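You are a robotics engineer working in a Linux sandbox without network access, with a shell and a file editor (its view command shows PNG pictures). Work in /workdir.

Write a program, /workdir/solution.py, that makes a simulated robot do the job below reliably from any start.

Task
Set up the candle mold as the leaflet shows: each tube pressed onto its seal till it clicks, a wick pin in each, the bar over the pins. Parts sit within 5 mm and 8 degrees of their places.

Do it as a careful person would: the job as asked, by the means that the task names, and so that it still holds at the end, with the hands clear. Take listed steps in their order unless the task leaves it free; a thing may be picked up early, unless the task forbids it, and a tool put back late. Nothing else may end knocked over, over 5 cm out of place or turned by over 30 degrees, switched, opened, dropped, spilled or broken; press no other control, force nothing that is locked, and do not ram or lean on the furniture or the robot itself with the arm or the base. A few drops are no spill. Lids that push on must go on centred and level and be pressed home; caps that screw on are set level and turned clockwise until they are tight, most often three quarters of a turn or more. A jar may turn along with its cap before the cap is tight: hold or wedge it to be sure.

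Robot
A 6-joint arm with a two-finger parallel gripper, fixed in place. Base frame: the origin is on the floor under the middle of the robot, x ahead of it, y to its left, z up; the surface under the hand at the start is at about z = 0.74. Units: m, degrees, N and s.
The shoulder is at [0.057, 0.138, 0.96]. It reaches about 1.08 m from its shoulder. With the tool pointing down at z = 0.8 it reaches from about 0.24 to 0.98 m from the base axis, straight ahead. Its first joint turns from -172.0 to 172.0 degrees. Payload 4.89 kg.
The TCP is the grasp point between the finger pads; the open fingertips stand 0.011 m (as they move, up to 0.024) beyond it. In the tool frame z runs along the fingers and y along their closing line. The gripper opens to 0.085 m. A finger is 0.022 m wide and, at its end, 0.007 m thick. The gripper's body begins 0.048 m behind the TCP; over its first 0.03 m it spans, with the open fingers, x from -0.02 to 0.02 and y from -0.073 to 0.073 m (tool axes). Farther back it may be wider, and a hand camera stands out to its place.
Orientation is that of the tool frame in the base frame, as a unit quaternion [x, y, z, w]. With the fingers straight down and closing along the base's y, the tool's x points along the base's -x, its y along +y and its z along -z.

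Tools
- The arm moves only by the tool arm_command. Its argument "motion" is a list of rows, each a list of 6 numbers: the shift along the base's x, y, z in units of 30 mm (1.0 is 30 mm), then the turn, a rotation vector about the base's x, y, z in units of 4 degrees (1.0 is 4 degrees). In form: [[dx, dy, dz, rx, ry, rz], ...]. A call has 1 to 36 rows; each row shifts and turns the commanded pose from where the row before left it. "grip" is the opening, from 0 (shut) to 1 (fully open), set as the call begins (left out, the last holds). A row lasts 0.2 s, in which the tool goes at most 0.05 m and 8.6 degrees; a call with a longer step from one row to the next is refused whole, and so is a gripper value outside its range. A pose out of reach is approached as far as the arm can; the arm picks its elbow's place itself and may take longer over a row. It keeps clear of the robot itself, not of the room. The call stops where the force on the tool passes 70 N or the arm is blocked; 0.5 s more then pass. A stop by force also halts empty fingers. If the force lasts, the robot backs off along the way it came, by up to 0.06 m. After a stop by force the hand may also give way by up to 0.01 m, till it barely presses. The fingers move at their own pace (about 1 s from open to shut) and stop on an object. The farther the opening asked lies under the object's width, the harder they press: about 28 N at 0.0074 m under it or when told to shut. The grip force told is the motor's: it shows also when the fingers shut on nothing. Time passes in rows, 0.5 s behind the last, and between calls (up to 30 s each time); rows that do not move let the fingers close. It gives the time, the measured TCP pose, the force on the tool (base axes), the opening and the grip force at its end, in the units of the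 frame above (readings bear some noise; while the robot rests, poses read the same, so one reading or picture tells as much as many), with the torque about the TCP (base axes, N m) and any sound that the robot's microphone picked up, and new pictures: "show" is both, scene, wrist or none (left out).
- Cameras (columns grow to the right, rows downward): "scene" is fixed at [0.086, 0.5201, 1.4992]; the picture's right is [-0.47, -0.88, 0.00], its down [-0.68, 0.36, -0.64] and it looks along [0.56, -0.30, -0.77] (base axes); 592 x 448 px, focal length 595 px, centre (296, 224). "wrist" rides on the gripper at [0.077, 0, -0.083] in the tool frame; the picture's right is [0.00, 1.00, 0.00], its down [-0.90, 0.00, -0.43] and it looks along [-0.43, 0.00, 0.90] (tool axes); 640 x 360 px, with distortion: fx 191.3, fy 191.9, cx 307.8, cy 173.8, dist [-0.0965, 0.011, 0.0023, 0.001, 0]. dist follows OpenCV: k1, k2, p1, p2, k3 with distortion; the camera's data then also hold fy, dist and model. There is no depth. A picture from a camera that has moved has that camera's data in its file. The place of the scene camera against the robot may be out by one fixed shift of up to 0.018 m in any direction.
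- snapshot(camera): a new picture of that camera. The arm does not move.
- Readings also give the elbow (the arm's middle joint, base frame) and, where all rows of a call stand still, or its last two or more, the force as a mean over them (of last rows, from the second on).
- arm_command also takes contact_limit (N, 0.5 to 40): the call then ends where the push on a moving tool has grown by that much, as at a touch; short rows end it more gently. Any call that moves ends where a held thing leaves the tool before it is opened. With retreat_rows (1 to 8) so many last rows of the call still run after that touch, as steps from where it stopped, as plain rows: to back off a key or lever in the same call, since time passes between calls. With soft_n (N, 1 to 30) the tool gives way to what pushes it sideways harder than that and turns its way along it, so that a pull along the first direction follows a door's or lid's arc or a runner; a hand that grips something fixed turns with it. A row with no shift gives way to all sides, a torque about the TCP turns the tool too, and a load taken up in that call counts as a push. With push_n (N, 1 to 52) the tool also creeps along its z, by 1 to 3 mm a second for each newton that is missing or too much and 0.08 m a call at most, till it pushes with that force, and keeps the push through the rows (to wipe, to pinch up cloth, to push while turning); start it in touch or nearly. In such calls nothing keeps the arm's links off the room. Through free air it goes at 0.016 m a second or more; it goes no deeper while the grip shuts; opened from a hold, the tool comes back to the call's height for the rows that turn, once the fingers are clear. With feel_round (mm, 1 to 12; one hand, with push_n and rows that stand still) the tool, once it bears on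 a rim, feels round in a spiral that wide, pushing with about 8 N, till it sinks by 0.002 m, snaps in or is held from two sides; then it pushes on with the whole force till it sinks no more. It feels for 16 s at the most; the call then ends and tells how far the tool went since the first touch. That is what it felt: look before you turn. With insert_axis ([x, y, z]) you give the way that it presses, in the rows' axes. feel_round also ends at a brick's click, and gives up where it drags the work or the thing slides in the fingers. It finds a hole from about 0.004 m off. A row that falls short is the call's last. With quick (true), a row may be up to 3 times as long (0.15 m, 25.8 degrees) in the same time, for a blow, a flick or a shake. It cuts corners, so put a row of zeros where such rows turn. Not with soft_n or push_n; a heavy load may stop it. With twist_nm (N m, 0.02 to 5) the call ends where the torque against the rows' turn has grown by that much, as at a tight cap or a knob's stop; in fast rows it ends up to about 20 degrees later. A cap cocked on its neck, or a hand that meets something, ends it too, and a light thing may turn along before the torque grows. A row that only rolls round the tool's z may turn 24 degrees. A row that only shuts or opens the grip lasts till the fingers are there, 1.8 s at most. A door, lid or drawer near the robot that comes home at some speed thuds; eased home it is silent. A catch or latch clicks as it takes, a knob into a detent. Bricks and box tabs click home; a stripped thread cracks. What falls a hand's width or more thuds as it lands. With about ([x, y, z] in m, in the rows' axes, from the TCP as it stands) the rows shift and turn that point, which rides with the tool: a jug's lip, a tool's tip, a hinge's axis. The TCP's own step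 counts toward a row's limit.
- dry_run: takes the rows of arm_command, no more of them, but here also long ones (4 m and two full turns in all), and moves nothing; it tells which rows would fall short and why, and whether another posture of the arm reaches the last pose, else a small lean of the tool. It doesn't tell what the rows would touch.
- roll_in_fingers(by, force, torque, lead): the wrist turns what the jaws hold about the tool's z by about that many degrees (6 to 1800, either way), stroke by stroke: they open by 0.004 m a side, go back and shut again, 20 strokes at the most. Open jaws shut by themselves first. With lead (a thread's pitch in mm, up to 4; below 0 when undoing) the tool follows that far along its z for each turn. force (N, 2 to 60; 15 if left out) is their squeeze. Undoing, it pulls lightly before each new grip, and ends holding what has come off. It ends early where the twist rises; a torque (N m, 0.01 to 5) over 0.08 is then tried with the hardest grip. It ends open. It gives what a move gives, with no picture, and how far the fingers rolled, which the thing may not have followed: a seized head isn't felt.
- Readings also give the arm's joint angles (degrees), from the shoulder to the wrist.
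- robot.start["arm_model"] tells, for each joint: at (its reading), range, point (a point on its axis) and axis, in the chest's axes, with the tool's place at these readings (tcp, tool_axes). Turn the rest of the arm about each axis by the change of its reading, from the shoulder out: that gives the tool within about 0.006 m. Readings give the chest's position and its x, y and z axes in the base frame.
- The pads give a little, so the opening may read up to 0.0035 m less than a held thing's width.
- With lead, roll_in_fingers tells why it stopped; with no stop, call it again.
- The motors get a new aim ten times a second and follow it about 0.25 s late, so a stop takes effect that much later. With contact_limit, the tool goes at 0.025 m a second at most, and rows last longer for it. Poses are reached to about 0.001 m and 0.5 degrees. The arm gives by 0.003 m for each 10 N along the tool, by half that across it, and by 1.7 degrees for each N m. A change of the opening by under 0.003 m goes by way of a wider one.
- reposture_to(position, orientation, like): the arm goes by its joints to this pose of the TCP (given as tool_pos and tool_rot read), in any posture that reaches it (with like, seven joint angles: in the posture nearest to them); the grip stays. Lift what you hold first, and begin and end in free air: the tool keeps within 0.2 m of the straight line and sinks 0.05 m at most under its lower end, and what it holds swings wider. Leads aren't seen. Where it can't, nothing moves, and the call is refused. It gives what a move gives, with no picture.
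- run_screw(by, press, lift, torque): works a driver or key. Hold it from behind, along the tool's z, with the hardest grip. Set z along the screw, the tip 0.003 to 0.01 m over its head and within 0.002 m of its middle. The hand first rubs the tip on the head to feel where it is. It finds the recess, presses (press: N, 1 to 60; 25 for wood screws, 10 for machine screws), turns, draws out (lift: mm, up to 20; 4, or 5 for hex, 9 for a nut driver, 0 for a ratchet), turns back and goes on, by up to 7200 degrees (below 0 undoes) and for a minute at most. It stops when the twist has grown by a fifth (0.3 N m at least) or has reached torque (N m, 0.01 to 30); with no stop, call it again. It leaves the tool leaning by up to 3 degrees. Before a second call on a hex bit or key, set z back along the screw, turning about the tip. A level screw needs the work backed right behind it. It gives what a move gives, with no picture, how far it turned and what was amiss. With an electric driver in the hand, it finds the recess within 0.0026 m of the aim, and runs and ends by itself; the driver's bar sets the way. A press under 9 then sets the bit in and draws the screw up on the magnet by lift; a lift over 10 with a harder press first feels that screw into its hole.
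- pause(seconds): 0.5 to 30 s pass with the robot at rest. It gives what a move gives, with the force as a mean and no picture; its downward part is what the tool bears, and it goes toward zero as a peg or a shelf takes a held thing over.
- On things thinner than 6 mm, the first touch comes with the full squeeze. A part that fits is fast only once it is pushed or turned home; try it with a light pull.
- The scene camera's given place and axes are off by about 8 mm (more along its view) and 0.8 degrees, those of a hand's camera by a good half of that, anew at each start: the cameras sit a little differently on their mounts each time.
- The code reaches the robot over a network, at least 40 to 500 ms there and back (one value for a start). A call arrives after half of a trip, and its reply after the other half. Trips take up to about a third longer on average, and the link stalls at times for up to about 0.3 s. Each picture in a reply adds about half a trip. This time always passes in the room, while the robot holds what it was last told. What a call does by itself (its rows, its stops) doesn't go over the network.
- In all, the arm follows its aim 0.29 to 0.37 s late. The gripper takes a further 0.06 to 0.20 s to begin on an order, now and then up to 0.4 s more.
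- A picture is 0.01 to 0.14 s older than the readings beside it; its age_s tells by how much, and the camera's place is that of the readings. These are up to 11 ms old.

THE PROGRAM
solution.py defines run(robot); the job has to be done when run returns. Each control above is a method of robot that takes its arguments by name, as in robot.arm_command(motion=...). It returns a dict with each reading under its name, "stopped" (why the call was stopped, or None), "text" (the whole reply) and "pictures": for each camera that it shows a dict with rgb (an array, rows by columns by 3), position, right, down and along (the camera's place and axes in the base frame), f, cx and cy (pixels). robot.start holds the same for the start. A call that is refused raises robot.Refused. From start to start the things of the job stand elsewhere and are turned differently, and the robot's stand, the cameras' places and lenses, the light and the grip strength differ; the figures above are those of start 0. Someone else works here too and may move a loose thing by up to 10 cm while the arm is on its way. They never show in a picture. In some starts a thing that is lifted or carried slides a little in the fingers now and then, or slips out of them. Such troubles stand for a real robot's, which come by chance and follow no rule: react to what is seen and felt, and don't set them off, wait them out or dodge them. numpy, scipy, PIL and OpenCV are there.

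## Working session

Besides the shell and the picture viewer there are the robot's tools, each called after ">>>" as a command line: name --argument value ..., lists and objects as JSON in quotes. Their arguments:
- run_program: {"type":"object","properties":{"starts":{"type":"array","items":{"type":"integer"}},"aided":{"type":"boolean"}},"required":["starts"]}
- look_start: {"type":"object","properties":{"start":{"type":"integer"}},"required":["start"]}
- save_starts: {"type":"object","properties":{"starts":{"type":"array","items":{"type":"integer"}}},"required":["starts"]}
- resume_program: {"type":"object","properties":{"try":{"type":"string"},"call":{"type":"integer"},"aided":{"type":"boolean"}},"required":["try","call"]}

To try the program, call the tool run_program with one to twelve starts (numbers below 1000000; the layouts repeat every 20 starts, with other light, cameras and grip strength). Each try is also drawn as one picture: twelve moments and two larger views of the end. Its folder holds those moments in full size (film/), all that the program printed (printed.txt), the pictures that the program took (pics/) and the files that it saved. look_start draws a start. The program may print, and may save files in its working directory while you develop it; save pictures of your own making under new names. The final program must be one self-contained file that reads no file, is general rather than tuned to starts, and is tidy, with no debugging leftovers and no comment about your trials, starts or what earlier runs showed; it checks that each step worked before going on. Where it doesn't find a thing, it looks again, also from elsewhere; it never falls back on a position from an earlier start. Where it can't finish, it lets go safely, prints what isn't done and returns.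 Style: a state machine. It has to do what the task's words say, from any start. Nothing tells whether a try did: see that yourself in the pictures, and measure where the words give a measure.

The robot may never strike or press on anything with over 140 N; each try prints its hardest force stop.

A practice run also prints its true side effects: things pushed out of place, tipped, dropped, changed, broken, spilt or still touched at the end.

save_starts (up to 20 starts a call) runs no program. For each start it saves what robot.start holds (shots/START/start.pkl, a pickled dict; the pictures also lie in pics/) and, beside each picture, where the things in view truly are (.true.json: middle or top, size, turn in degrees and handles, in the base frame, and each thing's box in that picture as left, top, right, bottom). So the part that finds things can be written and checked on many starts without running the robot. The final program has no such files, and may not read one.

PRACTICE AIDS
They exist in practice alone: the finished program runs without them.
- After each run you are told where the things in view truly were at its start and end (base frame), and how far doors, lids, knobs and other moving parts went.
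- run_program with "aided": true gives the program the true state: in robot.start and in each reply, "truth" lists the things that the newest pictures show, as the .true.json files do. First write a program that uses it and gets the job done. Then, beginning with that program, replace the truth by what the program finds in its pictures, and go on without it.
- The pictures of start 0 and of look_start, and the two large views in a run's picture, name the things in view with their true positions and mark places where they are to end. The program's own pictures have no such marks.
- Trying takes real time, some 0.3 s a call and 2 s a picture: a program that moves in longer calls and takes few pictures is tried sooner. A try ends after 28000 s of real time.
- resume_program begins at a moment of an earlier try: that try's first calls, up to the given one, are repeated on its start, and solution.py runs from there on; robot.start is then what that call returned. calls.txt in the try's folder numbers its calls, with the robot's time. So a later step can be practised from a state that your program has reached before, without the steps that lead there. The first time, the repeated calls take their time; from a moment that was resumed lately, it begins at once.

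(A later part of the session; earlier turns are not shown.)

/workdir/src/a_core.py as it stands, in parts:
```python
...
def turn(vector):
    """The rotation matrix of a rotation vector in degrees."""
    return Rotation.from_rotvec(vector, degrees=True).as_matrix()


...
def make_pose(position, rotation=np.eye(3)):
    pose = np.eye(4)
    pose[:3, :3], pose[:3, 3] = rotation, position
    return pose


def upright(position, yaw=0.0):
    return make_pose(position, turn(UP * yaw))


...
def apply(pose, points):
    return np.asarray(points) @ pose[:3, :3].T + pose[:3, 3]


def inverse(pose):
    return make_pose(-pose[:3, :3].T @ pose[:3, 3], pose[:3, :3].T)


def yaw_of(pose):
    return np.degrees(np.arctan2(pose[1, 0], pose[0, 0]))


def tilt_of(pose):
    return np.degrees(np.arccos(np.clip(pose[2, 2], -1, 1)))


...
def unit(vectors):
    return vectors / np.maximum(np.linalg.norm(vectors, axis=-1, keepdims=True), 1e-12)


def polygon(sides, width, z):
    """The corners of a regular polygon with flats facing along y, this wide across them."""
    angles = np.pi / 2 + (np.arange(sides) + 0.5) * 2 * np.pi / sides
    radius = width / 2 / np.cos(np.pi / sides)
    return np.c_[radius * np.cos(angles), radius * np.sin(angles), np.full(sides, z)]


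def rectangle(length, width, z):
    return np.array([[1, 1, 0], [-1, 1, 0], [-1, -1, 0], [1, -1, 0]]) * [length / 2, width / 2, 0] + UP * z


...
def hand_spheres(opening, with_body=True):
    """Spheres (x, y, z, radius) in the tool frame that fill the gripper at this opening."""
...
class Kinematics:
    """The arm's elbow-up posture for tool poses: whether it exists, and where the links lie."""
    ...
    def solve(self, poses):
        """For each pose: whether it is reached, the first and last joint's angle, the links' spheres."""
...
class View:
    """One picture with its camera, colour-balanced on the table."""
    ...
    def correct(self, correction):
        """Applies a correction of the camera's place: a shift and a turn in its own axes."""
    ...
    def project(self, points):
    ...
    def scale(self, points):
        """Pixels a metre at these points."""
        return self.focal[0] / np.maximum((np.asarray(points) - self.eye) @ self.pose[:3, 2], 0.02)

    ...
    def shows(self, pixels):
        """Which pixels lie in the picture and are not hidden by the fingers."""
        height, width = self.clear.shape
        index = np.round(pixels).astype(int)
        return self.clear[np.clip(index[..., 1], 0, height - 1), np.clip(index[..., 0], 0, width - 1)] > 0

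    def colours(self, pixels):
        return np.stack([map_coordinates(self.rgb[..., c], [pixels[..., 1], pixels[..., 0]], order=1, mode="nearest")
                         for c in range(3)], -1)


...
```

View /workdir/v/a.png

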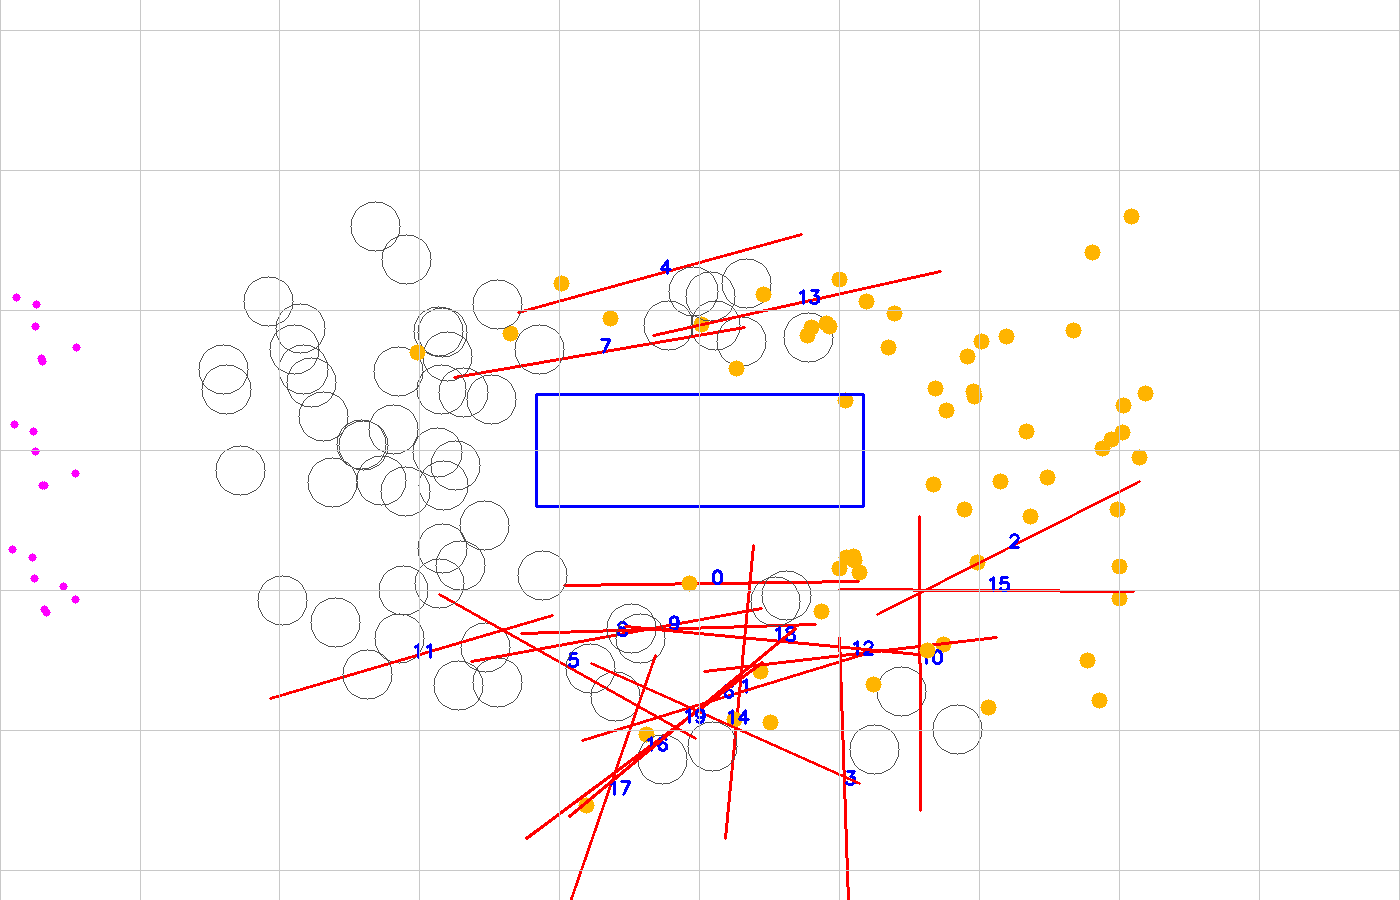

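```bash
cd /workdir; cat > src/b_fit.py <<'EOF'


# ---------------------------------------------------------------- outlines and their fit

@dataclass
class Edge:
    """Points of a part's outline. The colour mix drops outward there, or peaks in a line of this width."""
    points: np.ndarray
    tangents: np.ndarray
    mix: tuple
    contrast: float
    width: float = 0.0
    inside: np.ndarray = None


@dataclass
class Match:
    """A fitted pose. For each edge of the outline: the share that was in sight, and of that the share found."""
    pose: np.ndarray
    seen: np.ndarray
    found: np.ndarray
    correction: np.ndarray


def trace(corners, spacing, mix, contrast, width=0.0, keep=None):
    """The edge along a closed convex loop of corners, or along those of its sides that are kept."""
    sides = np.roll(corners, -1, 0) - corners
    counts = np.maximum(np.round(np.linalg.norm(sides, axis=1) / spacing), 1).astype(int)
    if keep is not None:
        counts = counts * keep
    index = np.repeat(np.arange(len(corners)), counts)
    share = (np.arange(len(index)) - (np.cumsum(counts) - counts)[index] + 0.5) / counts[index]
    return Edge(corners[index] + sides[index] * share[:, None], unit(sides[index]), mix, contrast, width,
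                corners.mean(0))


def silhouette(corners, eye):
    """The loop of a convex body's corners that bounds it as seen from the eye."""
    rays = corners - eye
    along = unit(rays.mean(0))
    right = unit(np.cross(along, [0.61, 0.79, 0.03]))
    flat = np.c_[rays @ right, rays @ np.cross(along, right)] / np.maximum(rays @ along, 1e-3)[:, None]
    return corners[cv2.convexHull((1000 * flat).astype(np.float32), returnPoints=False).ravel()]


def seal_offset(shape):
    return np.array([(SHAPES.index(shape) - 1) * SEAL_PITCH, 0, 0])


def base_outline(eye):
    edges = []
    for shape in SHAPES:
        rings = ((SEAL_WIDTH, 0), (SEAL_WIDTH, SEAL_HEIGHT - 0.003), (SEAL_WIDTH - 0.005, SEAL_HEIGHT))
        seal = np.vstack([polygon(SIDES[shape], width, PLATE[2] + z) for width, z in rings]) + seal_offset(shape)
        edges.append(trace(silhouette(seal, eye), 0.003, (0.35, 0, -1), 5))
    edges.append(trace(rectangle(LABEL[0], LABEL[1], PLATE[2]) + [0, LABEL[2], 0], 0.004, (0, 1, 0), 10))
    plate = np.vstack([rectangle(*PLATE[:2], z) for z in (0, PLATE[2] - 0.001)])
    return edges + [trace(silhouette(plate, eye), 0.008, (0, -1, 0.95), 3)]


def tube_outline(shape):
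    """The bright rim, the step from the dark inside to it, and the near side of the foot's flange."""
    rim, flange = polygon(SIDES[shape], RIM_WIDTH, TUBE_HEIGHT), polygon(SIDES[shape], FLANGE_WIDTH, 0.002)
    mouth = polygon(SIDES[shape], RIM_WIDTH - 0.002, TUBE_HEIGHT)
    middles = (flange + np.roll(flange, -1, 0)) / 2

    def outline(eye):
        facing = (unit(middles * [1, 1, 0]) * unit(eye - middles)).sum(1) > 0.05
        return [trace(rim, 0.004, (0.4, 0, 0.6), 5, 0.0015),
                trace(mouth, 0.004, (-0.3, -0.4, -0.3), 10),
                trace(flange, 0.004, (0.4, 0, 0.6), 5, 0.002, facing)]
    return outline


def pin_outline(eye):
    """The brass foot and the rod."""
    rod = np.outer(np.linspace(0.025, PIN_HEIGHT - 0.008, 16), UP)
    return [trace(polygon(32, FOOT_WIDTH, FOOT_HEIGHT), 0.004, (0.8, 0.2, -1), 9),
            Edge(rod, np.tile(UP, (len(rod), 1)), (0.3, 0.2, -1), 5, ROD_WIDTH)]


def bar_outline(eye):
    """The top face and its three holes."""
    holes = [trace(polygon(12, HOLE_WIDTH, BAR[2]) + seal_offset(shape), 0.004, (-1, 0, 0.4), 7) for shape in SHAPES]
    return [trace(rectangle(*BAR), 0.005, (1, -0.2, -0.6), 7)] + holes


def leaflet_face():
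    half, _, height = LEAFLET[0] / 2, *LEAFLET[1:]
    return np.array([[-half, 0, 0], [half, 0, 0], [half, LEAFLET_LEAN, height], [-half, LEAFLET_LEAN, height]])


def leaflet_outline(eye):
    return [trace(leaflet_face(), 0.01, (1, 0, 0), 8)]


def search_edge(view, edge, pose, reach):
    """Looks across an edge, up to reach pixels: its points in sight, how far off it lies, and if it shows."""
    points = apply(pose, edge.points)
    pixels = view.project(points)
    in_sight = view.shows(pixels)
    points, pixels = points[in_sight], pixels[in_sight]
    if not len(points):
        return points, np.zeros((0, 3)), np.zeros(0), np.zeros(0, bool)
    moves = (view.project(points[:, None] + 1e-4 * np.eye(3)) - pixels[:, None]) / 1e-4
    tangents = unit(np.einsum("ni,nij->nj", edge.tangents[in_sight] @ pose[:3, :3].T, moves))
    normals = tangents[:, ::-1] * [1, -1]
    if not edge.width:
        normals *= np.sign(((pixels - view.project(apply(pose, edge.inside))) * normals).sum(1))[:, None]
    blur = max(0.7, 0.42 * edge.width * np.median(view.scale(points)))
    steps = np.arange(-np.ceil(reach + 3 * blur), np.ceil(reach + 3 * blur) + 0.1, 0.5)
    profiles = view.colours(pixels[:, None] + normals[:, None] * steps[:, None]) @ edge.mix
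    profiles -= profiles.mean(1, keepdims=True)
    order = 2 if edge.width else 1
    response = -gaussian_filter1d(profiles, 2 * blur, axis=1, order=order, mode="nearest") * (2 * blur) ** order
    peaks = np.zeros_like(response)
    peaks[:, 1:-1] = (response[:, 1:-1] >= response[:, :-2]) & (response[:, 1:-1] > response[:, 2:])
    ranked = peaks * response * (np.abs(steps) <= reach) * np.exp(-0.5 * (steps / reach) ** 2)
    rows, best = np.arange(len(points)), np.clip(ranked.argmax(1), 1, len(steps) - 2)
    before, top, after = (response[rows, best + k] for k in (-1, 0, 1))
    offsets = steps[best] + 0.25 * np.clip((before - after) / np.minimum(before - 2 * top + after, -1e-6), -1, 1)
    shown = (ranked[rows, best] > 0) & (top > 0.7 * edge.contrast)
    return points, np.einsum("nij,nj->ni", moves, normals), offsets, shown


def fit(outline, pose, views, freedom, reaches=(5, 3, 2, 1.5), axes=np.eye(3), pivot=None, camera_freedom=None):
    """Moves a pose till its outline lies on the pictures' edges.

    freedom: how far it may be off, as three shifts along the axes and three turns about the pivot.
    With camera_freedom, a correction of the camera's place that all views share is fitted too.
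    """
    pivot = pose[:3, 3] if pivot is None else pivot
    freedom = np.r_[freedom, np.zeros(6) if camera_freedom is None else camera_freedom]
    start, total = pose, np.zeros(12)
    for reach in reaches:
        slopes, offsets, tally = [], [], []
        for view in views:
            edges = outline(apply(inverse(pose), view.eye))
            for edge in edges:
                points, normals, offset, shown = search_edge(view, edge, pose, reach)
                camera = view.given[:3, :3]
                slope = np.c_[normals @ axes, np.radians(np.cross(points - pivot - axes @ total[:3], normals)) @ axes,
                              -normals @ camera, -np.radians(np.cross(points - view.eye, normals)) @ camera]
                slopes.append(slope[shown] * freedom)
                offsets.append(offset[shown])
                tally.append((len(edge.points), len(points), shown.sum()))
        slopes, offsets, step = np.vstack(slopes), np.concatenate(offsets), np.zeros(12)
        for spread in (reach, reach / 2, reach / 3, reach / 4):
            weights = 3 / (1 + ((offsets - slopes @ step) / spread) ** 2) ** 2
            step = np.linalg.solve((slopes.T * weights) @ slopes + np.eye(12),
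                                   (slopes.T * weights) @ offsets - total / np.maximum(freedom, 1e-12))
        total += step * freedom
        rotation = turn(axes @ total[3:6])
        pose = make_pose(pivot + axes @ total[:3] + rotation @ (start[:3, 3] - pivot), rotation @ start[:3, :3])
        if camera_freedom is not None:
            for view in views:
                view.correct(total[6:])
    tally = np.array(tally)
    close = np.split(np.abs(offsets - slopes @ step) < 0.8, np.cumsum(tally[:-1, 2]))
    count, seen, found = (np.reshape(column, (len(views), -1)).sum(0)
                          for column in (tally[:, 0], tally[:, 1], [c.sum() for c in close]))
    return Match(pose, seen / np.maximum(count, 1), found / np.maximum(seen, 1), total[6:])


ON_TABLE = (0.01, 0.01, 0, 0, 0, 15)


def find_leaflet(views, base):
    """The pose of the leaflet's lower edge, looked for behind the base, or None."""
    face = leaflet_face()
    border = trace(face, 0.025, None, 0)
    outward = np.cross(border.tangents, unit(np.cross(face[1] - face[0], face[3] - face[0])))
    places = list(itertools.product(np.arange(-0.2, 0.21, 0.015), np.arange(0.07, 0.30, 0.01), range(-16, 17, 4)))
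    poses = base @ np.array([upright([x, y, 0], yaw) for x, y, yaw in places])
    score = np.zeros(len(poses))
    for view in views:
        paper = (view.rgb.min(2) > 0.75 * view.rgb.max(2)) & (view.rgb[..., 0] > 0.98 * view.rgb[..., 1])
        paper &= view.rgb[..., 1] > 175
        sides = []
        for points in (border.points - 0.01 * outward, border.points + 0.012 * outward):
            pixels = view.project(np.einsum("pij,nj->pni", poses[:, :3, :3], points) + poses[:, None, :3, 3])
            on_paper = map_coordinates(paper.astype(float), [pixels[..., 1], pixels[..., 0]], order=0)
            sides.append((on_paper, view.shows(pixels)))
        score += ((sides[0][0] - sides[1][0]) * (sides[0][1] & sides[1][1])).mean(1)
    match = fit(leaflet_outline, poses[score.argmax()], views, ON_TABLE, (8, 5, 3, 3))
    return match.pose if score.max() > 0.12 * len(views) else None
EOF
cat > dev/draw.py <<'EOF'
import numpy as np, cv2
def load_src(*names):
    g={}
    exec(''.join(open(f'/workdir/src/{n}.py').read() for n in names),g)
    return g
def overlay(g,view,items,k=3,box=None,mask=True):
    im=np.clip(view.rgb[...,::-1],0,255).astype(np.uint8).copy()
    im=cv2.resize(im,None,fx=k,fy=k,interpolation=cv2.INTER_CUBIC)
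    if mask:
        cs,_=cv2.findContours(cv2.resize(view.clear,None,fx=k,fy=k,interpolation=cv2.INTER_NEAREST),cv2.RETR_LIST,cv2.CHAIN_APPROX_NONE)
        cv2.drawContours(im,cs,-1,(255,255,0),1)
    for outline,pose in items:
        for j,e in enumerate(outline(g['apply'](g['inverse'](pose),view.eye))):
            for p in view.project(g['apply'](pose,e.points)):
                cv2.circle(im,tuple(np.round((p+.5)*k-.5).astype(int)),1,[(255,0,255),(255,0,0),(0,0,255),(0,0,255),(0,255,255)][j%5],-1)
    if box is not None:
        x,y,w,h=box; im=im[y*k:(y+h)*k,x*k:(x+w)*k]
    return im
def grid(ims,n):
    ims=list(ims)
    while len(ims)%n: ims.append(ims[0]*0)
    return np.vstack([np.hstack(ims[k:k+n]) for k in range(0,len(ims),n)])
EOF
cat > dev/t_fit.py <<'EOF'
import sys,pickle,json,time; sys.path.insert(0,'dev')
from draw import *
g=load_src('a_core','b_fit'); globals().update(g)
np.set_printoptions(suppress=True,linewidth=200,precision=4)
L=pickle.load(open('dev/all0.pkl','rb'))
def tp(l): return make_pose(l['tool_pos'],Rotation.from_quat(l['tool_rot']).as_matrix())
V=[View(l['pictures']['wrist'],tool=tp(l),opening=l['grip_width']) for t,l in L]
B=[v for v,(t,l) in zip(V,L) if t=='base']
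t=time.time()
m=fit(base_outline,upright([0.625,0.336,0.74],-45),B,(.02,.02,.01,0,0,5),(14,10,6,4,2,1.5,1.5),camera_freedom=(.006,.006,.006,.5,.5,.5))
print(time.time()-t,m.pose[:3,3],yaw_of(m.pose),m.correction,m.seen,m.found)
for v in V: v.correct(m.correction)
base=m.pose
ims=[overlay(g,V[5],[(base_outline,base)],3,(190,0,200,360))[:600]]
def one(i,o,p,box,fr=(0.01,0.01,0.01,0,0,10),reach=(5,3,2,1.5)):
    m=fit(o,p,[V[j] for j in i],fr,reach); print(i,m.pose[:3,3],round(yaw_of(m.pose),1),round(tilt_of(m.pose),1),m.seen,m.found)
    if box: ims.append(overlay(g,V[i[0]],[(o,m.pose)],3,(*box,200,200)))
one([6,7,3,0],tube_outline('round'),upright([.45,.465,.74]),(200,100))
one([7,6,3,0],tube_outline('six-sided'),upright([.412,.346,.74],-121),(200,100))
one([9,1,16],tube_outline('square'),upright([.601,.114,.74],68),None)
one([16],tube_outline('square'),upright([.601,.114,.74],68),None,(.01,.01,.01,5,5,5))
one([17],tube_outline('square'),upright([.601,.114,.74],68),(200,130),(.01,.01,.01,5,5,5))
one([20],tube_outline('square'),upright([.625,.336,.752],135),(200,130),(.01,.01,.01,5,5,5))
one([10,22,0],pin_outline,upright([.802,.098,.74]),(200,100))
one([22],pin_outline,upright([.802,.098,.74]),None,(.01,.01,.01,5,5,0))
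one([23],pin_outline,upright([.802,.098,.74]),(200,130),(.01,.01,.01,5,5,0))
one([25],pin_outline,upright([.625,.337,.833]),None,(.01,.01,.01,5,5,0))
one([8,30,31,5],bar_outline,upright([.559,.265,.74],-44),None)
one([31],bar_outline,upright([.559,.265,.74],-44),None,(.01,.01,.01,5,5,5))
one([32],bar_outline,upright([.559,.265,.74],-44),(200,60),(.01,.01,.01,5,5,5))
t=time.time(); lf=find_leaflet([V[0]],base); print(time.time()-t,lf[:3,3],yaw_of(lf))
m=fit(leaflet_outline,lf,B,ON_TABLE);print(m.pose[:3,3],yaw_of(m.pose),m.found)
s=View(pickle.load(open('shots/0/start.pkl','rb'))['pictures']['scene'])
ms=fit(base_outline,base,[s],np.zeros(6),(14,10,6,4,2,1.5),camera_freedom=(.012,.012,.012,.8,.8,.8));print(ms.correction,ms.found)
ims.append(cv2.resize(overlay(g,s,[(leaflet_outline,lf)],2),(600,600)))
cv2.imwrite('v/a.png',grid(ims,3))
sc=[]
for i in (19,25,31):
    s=View(L[i][1]['pictures']['scene'],ms.correction); im=overlay(g,s,[],3); T=tp(L[i][1]); S=hand_spheres(L[i][1]['grip_width']);C=apply(T,S[:,:3])
    A=Kinematics(pickle.load(open('shots/0/start.pkl','rb'))).solve(T)[3][0]
    C=np.vstack([C,A[:,:3]]);R=np.r_[S[:,3],A[:,3]]
    m=np.zeros(im.shape[:2],np.uint8)
    for p,r in zip(s.project(C),R*s.scale(C)): cv2.circle(m,tuple(np.round(p*3).astype(int)),int(r*3),1,-1)
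    im=(255*(im/255)**.6).astype(np.uint8)
    cv2.drawContours(im,cv2.findContours(m,cv2.RETR_LIST,cv2.CHAIN_APPROX_NONE)[0],-1,(255,0,255),1)
    sc.append(im[:900,450:1150])
cv2.imwrite('v/b.png',np.hstack(sc))
EOF
python3 dev/t_fit.py
```

```text
1.377614974975586 [0.6249 0.3361 0.7393] -45.01974335917121 [ 0.0083 -0.0036  0.0076  0.2196  0.3496  0.4364] [1.     1.     1.     1.     0.9747] [1.    1.    1.    1.    0.888]
[6, 7, 3, 0] [0.4487 0.4655 0.7391] 0.0 0.0 [0.8203 0.8125 1.    ] [0.781  0.7596 0.7273]
[7, 6, 3, 0] [0.411  0.3471 0.7387] -120.3 0.0 [1. 1. 1.] [0.9236 0.875  0.5333]
[9, 1, 16] [0.6002 0.1147 0.7385] 68.8 0.0 [1. 1. 1.] [0.6917 0.6574 0.325 ]
[16] [0.5996 0.115  0.7394] 68.9 1.2 [0.975 1.    1.   ] [1.   0.75 1.  ]
[17] [0.6019 0.1144 0.7391] 68.0 1.1 [0.575  0.6111 1.    ] [1. 1. 1.]
[20] [0.625  0.3365 0.7515] 135.2 1.3 [0.6    0.6111 1.    ] [1. 1. 1.]
[10, 22, 0] [0.8011 0.0985 0.7389] -0.0 0.0 [1. 1.] [0.9688 0.9583]
[22] [0.8012 0.0989 0.7385] -0.0 0.8 [1. 1.] [0.9688 0.9375]
[23] [0.8022 0.0989 0.7389] 0.0 0.8 [1.     0.9375] [0.9688 0.8   ]
[25] [0.6273 0.3331 0.8432] -0.0 1.4 [1.   0.75] [0.7812 0.6667]
[8, 30, 31, 5] [0.5582 0.2648 0.7392] -43.9 0.0 [0.9069 0.75   1.     1.    ] [0.9883 1.     0.9583 0.875 ]
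[31] [0.5585 0.2648 0.7394] -43.9 0.6 [1. 1. 1. 1.] [1.  1.  1.  0.5]
[32] [0.5585 0.2647 0.7395] -43.9 0.9 [0.8191 1.     1.     1.    ] [1.     1.     1.     0.6667]
1.585411787033081 [0.6805 0.4796 0.7393] -44.03546097320946
[0.6832 0.4772 0.7393] -44.06038676400653 [0.574]
[-0.0047 -0.0012 -0.0046  0.0826  0.3254  0.1821] [1.    1.    1.    1.    0.925]
```

View /workdir/v/a.png

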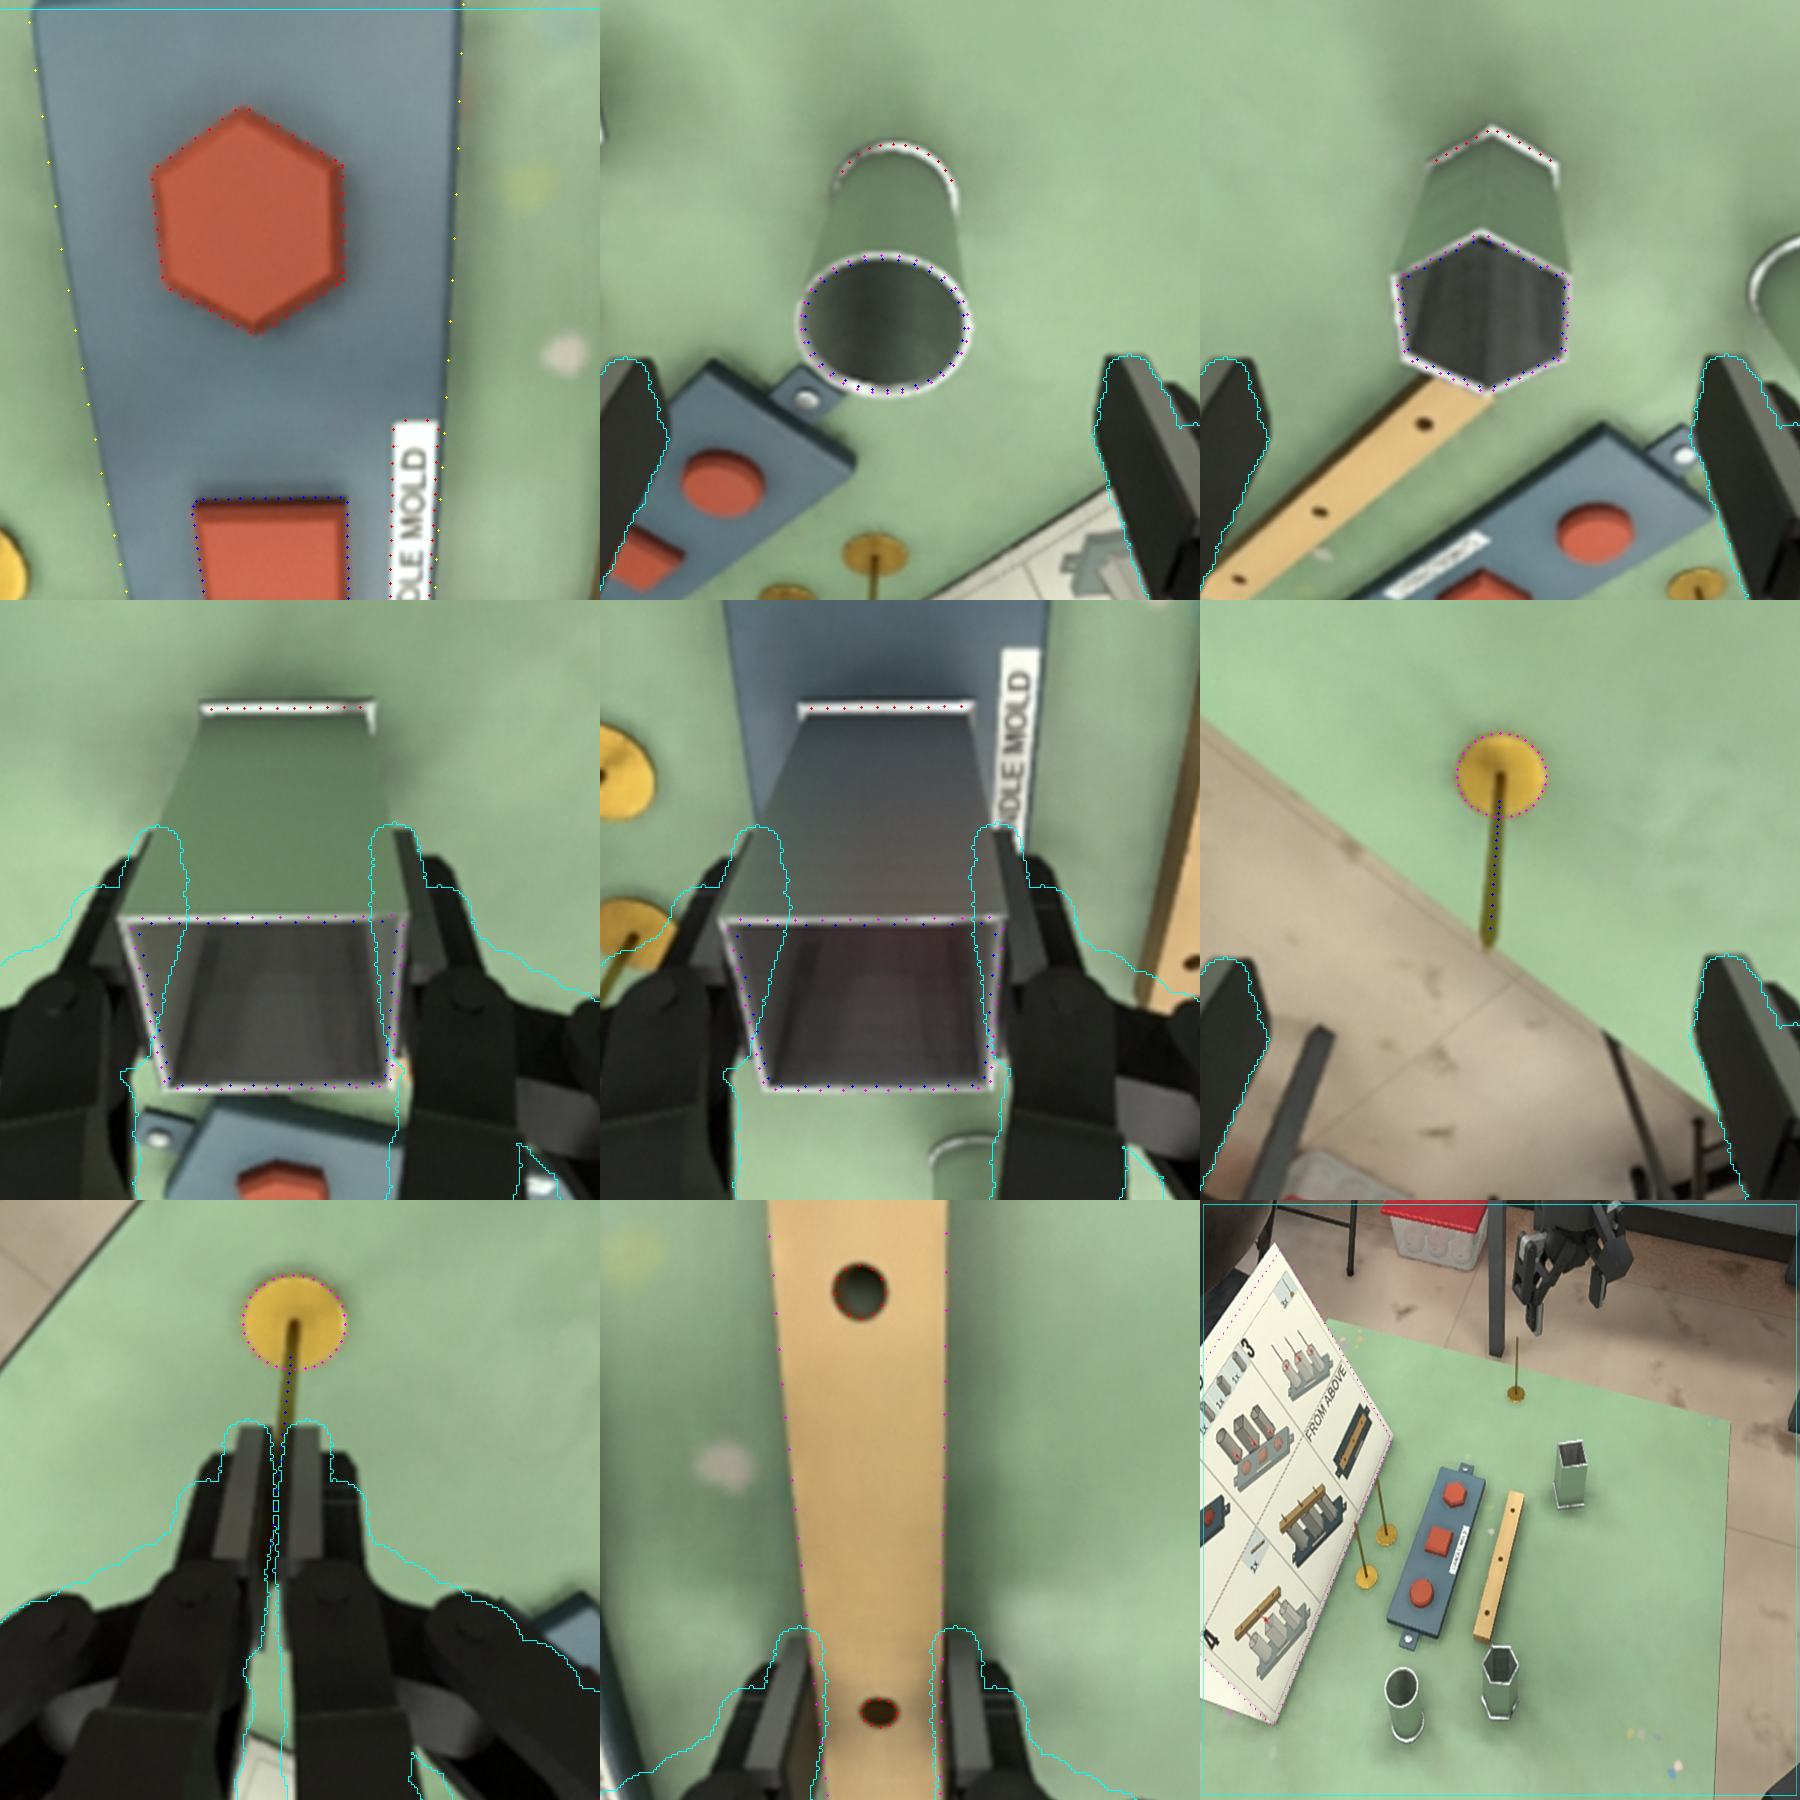

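View /workdir/v/b.png

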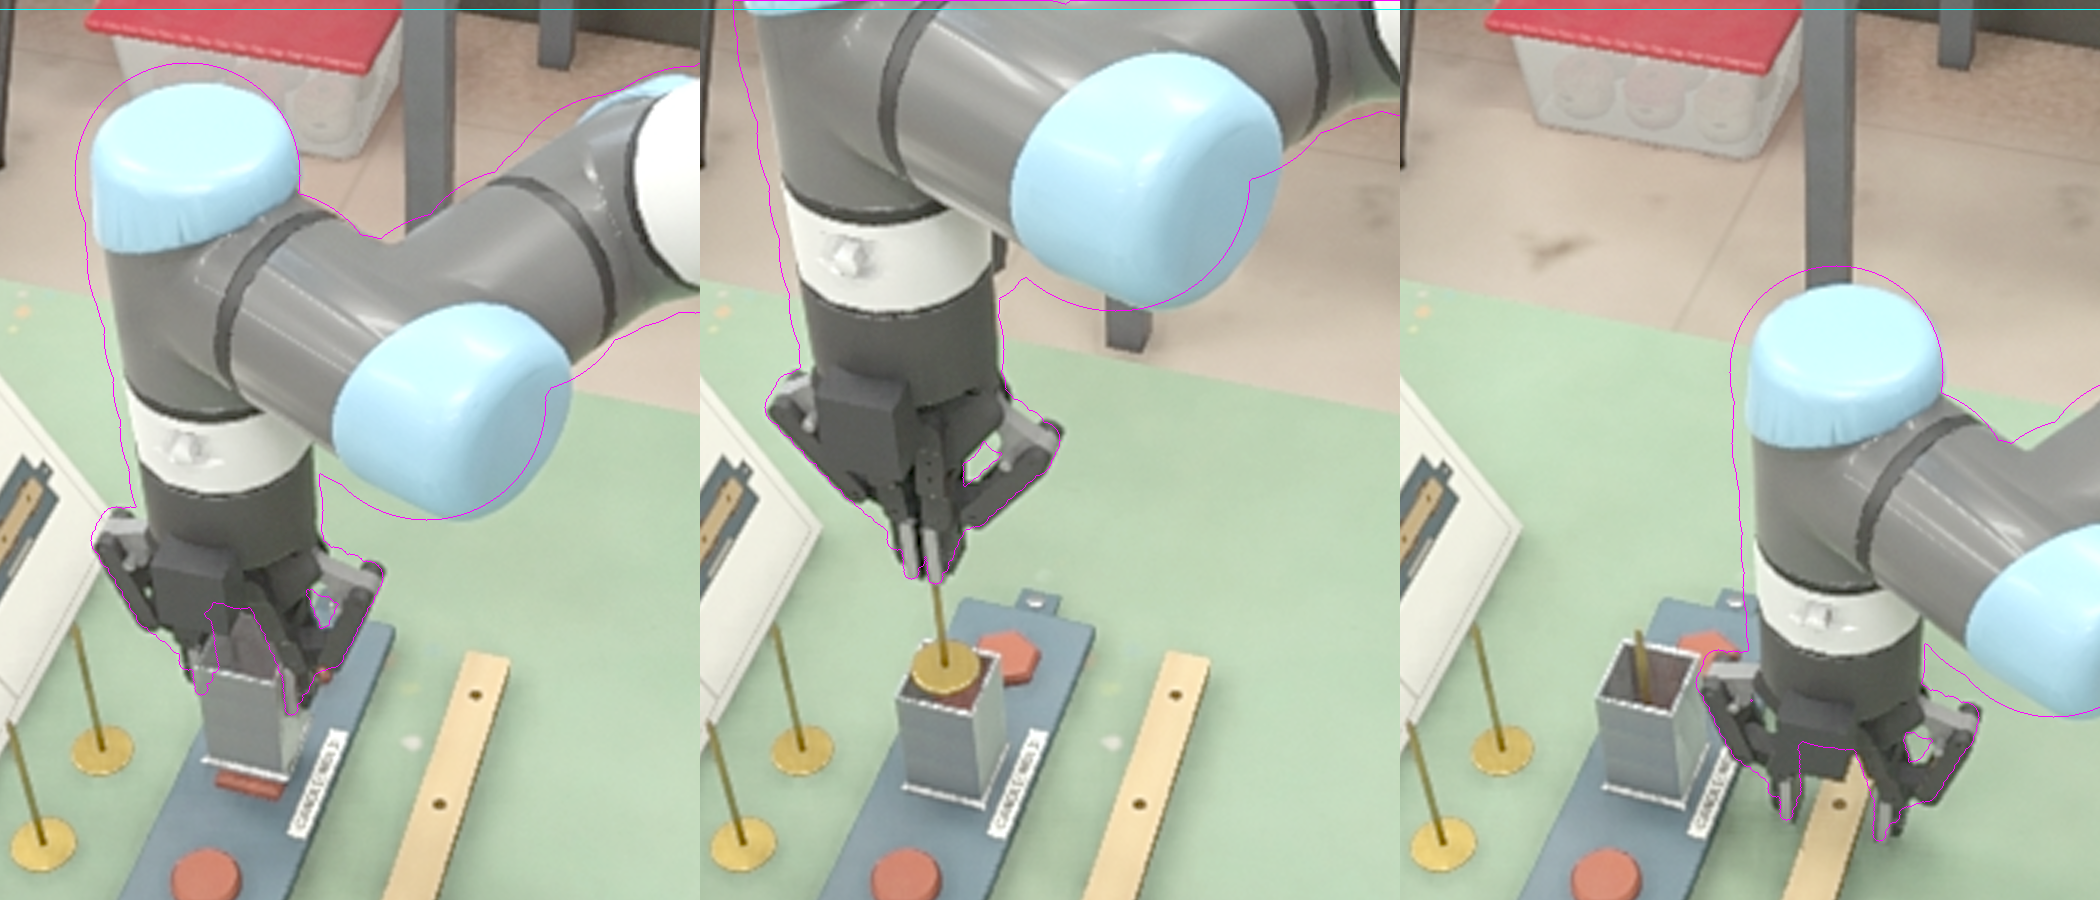

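```bash
cd /workdir; cat > dev/t_dim.py <<'EOF'
import sys,pickle,json,time; sys.path.insert(0,'dev')
from draw import *
g=load_src('a_core','b_fit'); globals().update(g)
np.set_printoptions(suppress=True,linewidth=200,precision=4)
L=pickle.load(open('dev/all0.pkl','rb'))
def tp(l): return make_pose(l['tool_pos'],Rotation.from_quat(l['tool_rot']).as_matrix())
corr=np.array([ 0.0083,-0.0036,0.0076,0.2196,0.3496,0.4364])
V=[View(l['pictures']['wrist'],corr,tool=tp(l),opening=l['grip_width']) for t,l in L]
for shape,ids,p in (('round',[6,7,3,0],upright([.449,.4655,.7393])),('six-sided',[7,6,3,0],upright([.411,.347,.7393],-121)),('square',[9,1,16],upright([.6,.1147,.7393],68))):
    o=tube_outline(shape); m=fit(o,p,[V[i] for i in ids],ON_TABLE)
    for i in ids:
        out=[]
        for e in o(apply(inverse(m.pose),V[i].eye)):
            pts,n,off,sh=search_edge(V[i],e,m.pose,2.5)
            rad=unit((pts-m.pose[:3,3])*[1,1,0]); s=(n*rad).sum(1)
            out.append((round(np.median((off/s)[sh])*1000,2),round(np.median((off*np.sign(s))[sh]),2)))
        print(shape,i,out)
B=[v for v,(t,l) in zip(V,L) if t=='base']
for lean in (0.10,0.11,0.12,0.13,0.14,0.15):
    g['LEAFLET_LEAN']=lean
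    m=fit(leaflet_outline,upright([.68,.4736,.7393],-44),B,ON_TABLE,(8,5,3,2));print(lean,m.pose[:3,3],yaw_of(m.pose),m.found)
# side views of the hand: rectify on the tool's x-z plane
ims=[]
for i in (1,8,12,13,14,19):
    s=pickle.load(open(f'shots/{i}/start.pkl','rb')); v=View(s['pictures']['scene'])
    T=tp(s)
    print(i,apply(inverse(T),v.eye))
    gx,gz=np.meshgrid(np.arange(-.09,.15,.0004),np.arange(-.22,.04,.0004))
    uv=v.project(apply(T,np.stack([gx,0*gx,gz],-1))).astype(np.float32)
    im=cv2.remap(s['pictures']['scene']['rgb'][...,::-1].copy(),uv[...,0],uv[...,1],cv2.INTER_CUBIC)
    im=(255*(im/255)**.55).astype(np.uint8)
    im[::50,::5]=(0,0,255);im[::5,25::50]=(0,0,255); cv2.circle(im,(225,550),5,(255,0,0),-1)
    ims.append(im)
cv2.imwrite('v/a.png',grid(ims,3))
EOF
python3 dev/t_dim.py
```

```text
round 6 [(np.float64(0.2), np.float64(0.27)), (np.float64(0.07), np.float64(0.1)), (np.float64(-0.82), np.float64(-0.8))]
round 7 [(np.float64(0.4), np.float64(0.46)), (np.float64(0.22), np.float64(0.22)), (np.float64(-0.85), np.float64(-0.64))]
round 3 [(np.float64(0.72), np.float64(0.5)), (np.float64(0.02), np.float64(0.02)), (np.float64(-1.16), np.float64(-0.61))]
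round 0 [(np.float64(0.6), np.float64(0.41)), (np.float64(-0.14), np.float64(-0.1)), (np.float64(-0.71), np.float64(-0.44))]
six-sided 7 [(np.float64(0.14), np.float64(0.18)), (np.float64(0.16), np.float64(0.21)), (np.float64(-0.41), np.float64(-0.38))]
six-sided 6 [(np.float64(0.15), np.float64(0.18)), (np.float64(0.16), np.float64(0.22)), (np.float64(-1.33), np.float64(-1.22))]
six-sided 3 [(np.float64(0.07), np.float64(0.06)), (np.float64(-0.28), np.float64(-0.26)), (np.float64(-0.94), np.float64(-0.57))]
six-sided 0 [(np.float64(0.24), np.float64(0.24)), (np.float64(0.08), np.float64(0.08)), (np.float64(-0.51), np.float64(-0.34))]
square 9 [(np.float64(0.08), np.float64(0.11)), (np.float64(0.26), np.float64(0.34)), (np.float64(-1.07), np.float64(-0.92))]
square 1 [(np.float64(0.27), np.float64(0.17)), (np.float64(-0.47), np.float64(-0.33)), (np.float64(-0.51), np.float64(-0.31))]
square 16 [(np.float64(0.41), np.float64(0.59)), (np.float64(0.57), np.float64(0.78)), (np.float64(-0.66), np.float64(-0.77))]
0.1 [0.6823 0.478  0.7393] -44.1216388928522 [0.5622]
0.11 [0.682  0.4783 0.7393] -44.117250598505144 [0.5591]
0.12 [0.682  0.4782 0.7393] -44.10936077299638 [0.5664]
0.13 [0.6827 0.4775 0.7393] -44.11118273583441 [0.5688]
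0.14 [0.6837 0.4768 0.7393] -44.03959015844315 [0.5839]
0.15 [0.6842 0.4763 0.7393] -44.14713636363872 [0.5926]
1 [-0.2409 -0.637  -0.348 ]
8 [-0.3654 -0.8789 -0.5653]
12 [-0.2235 -0.6468 -0.4105]
13 [-0.2304  0.6828 -0.4729]
14 [-0.4066 -0.845  -0.322 ]
19 [-0.2426 -0.7854 -0.4532]
```

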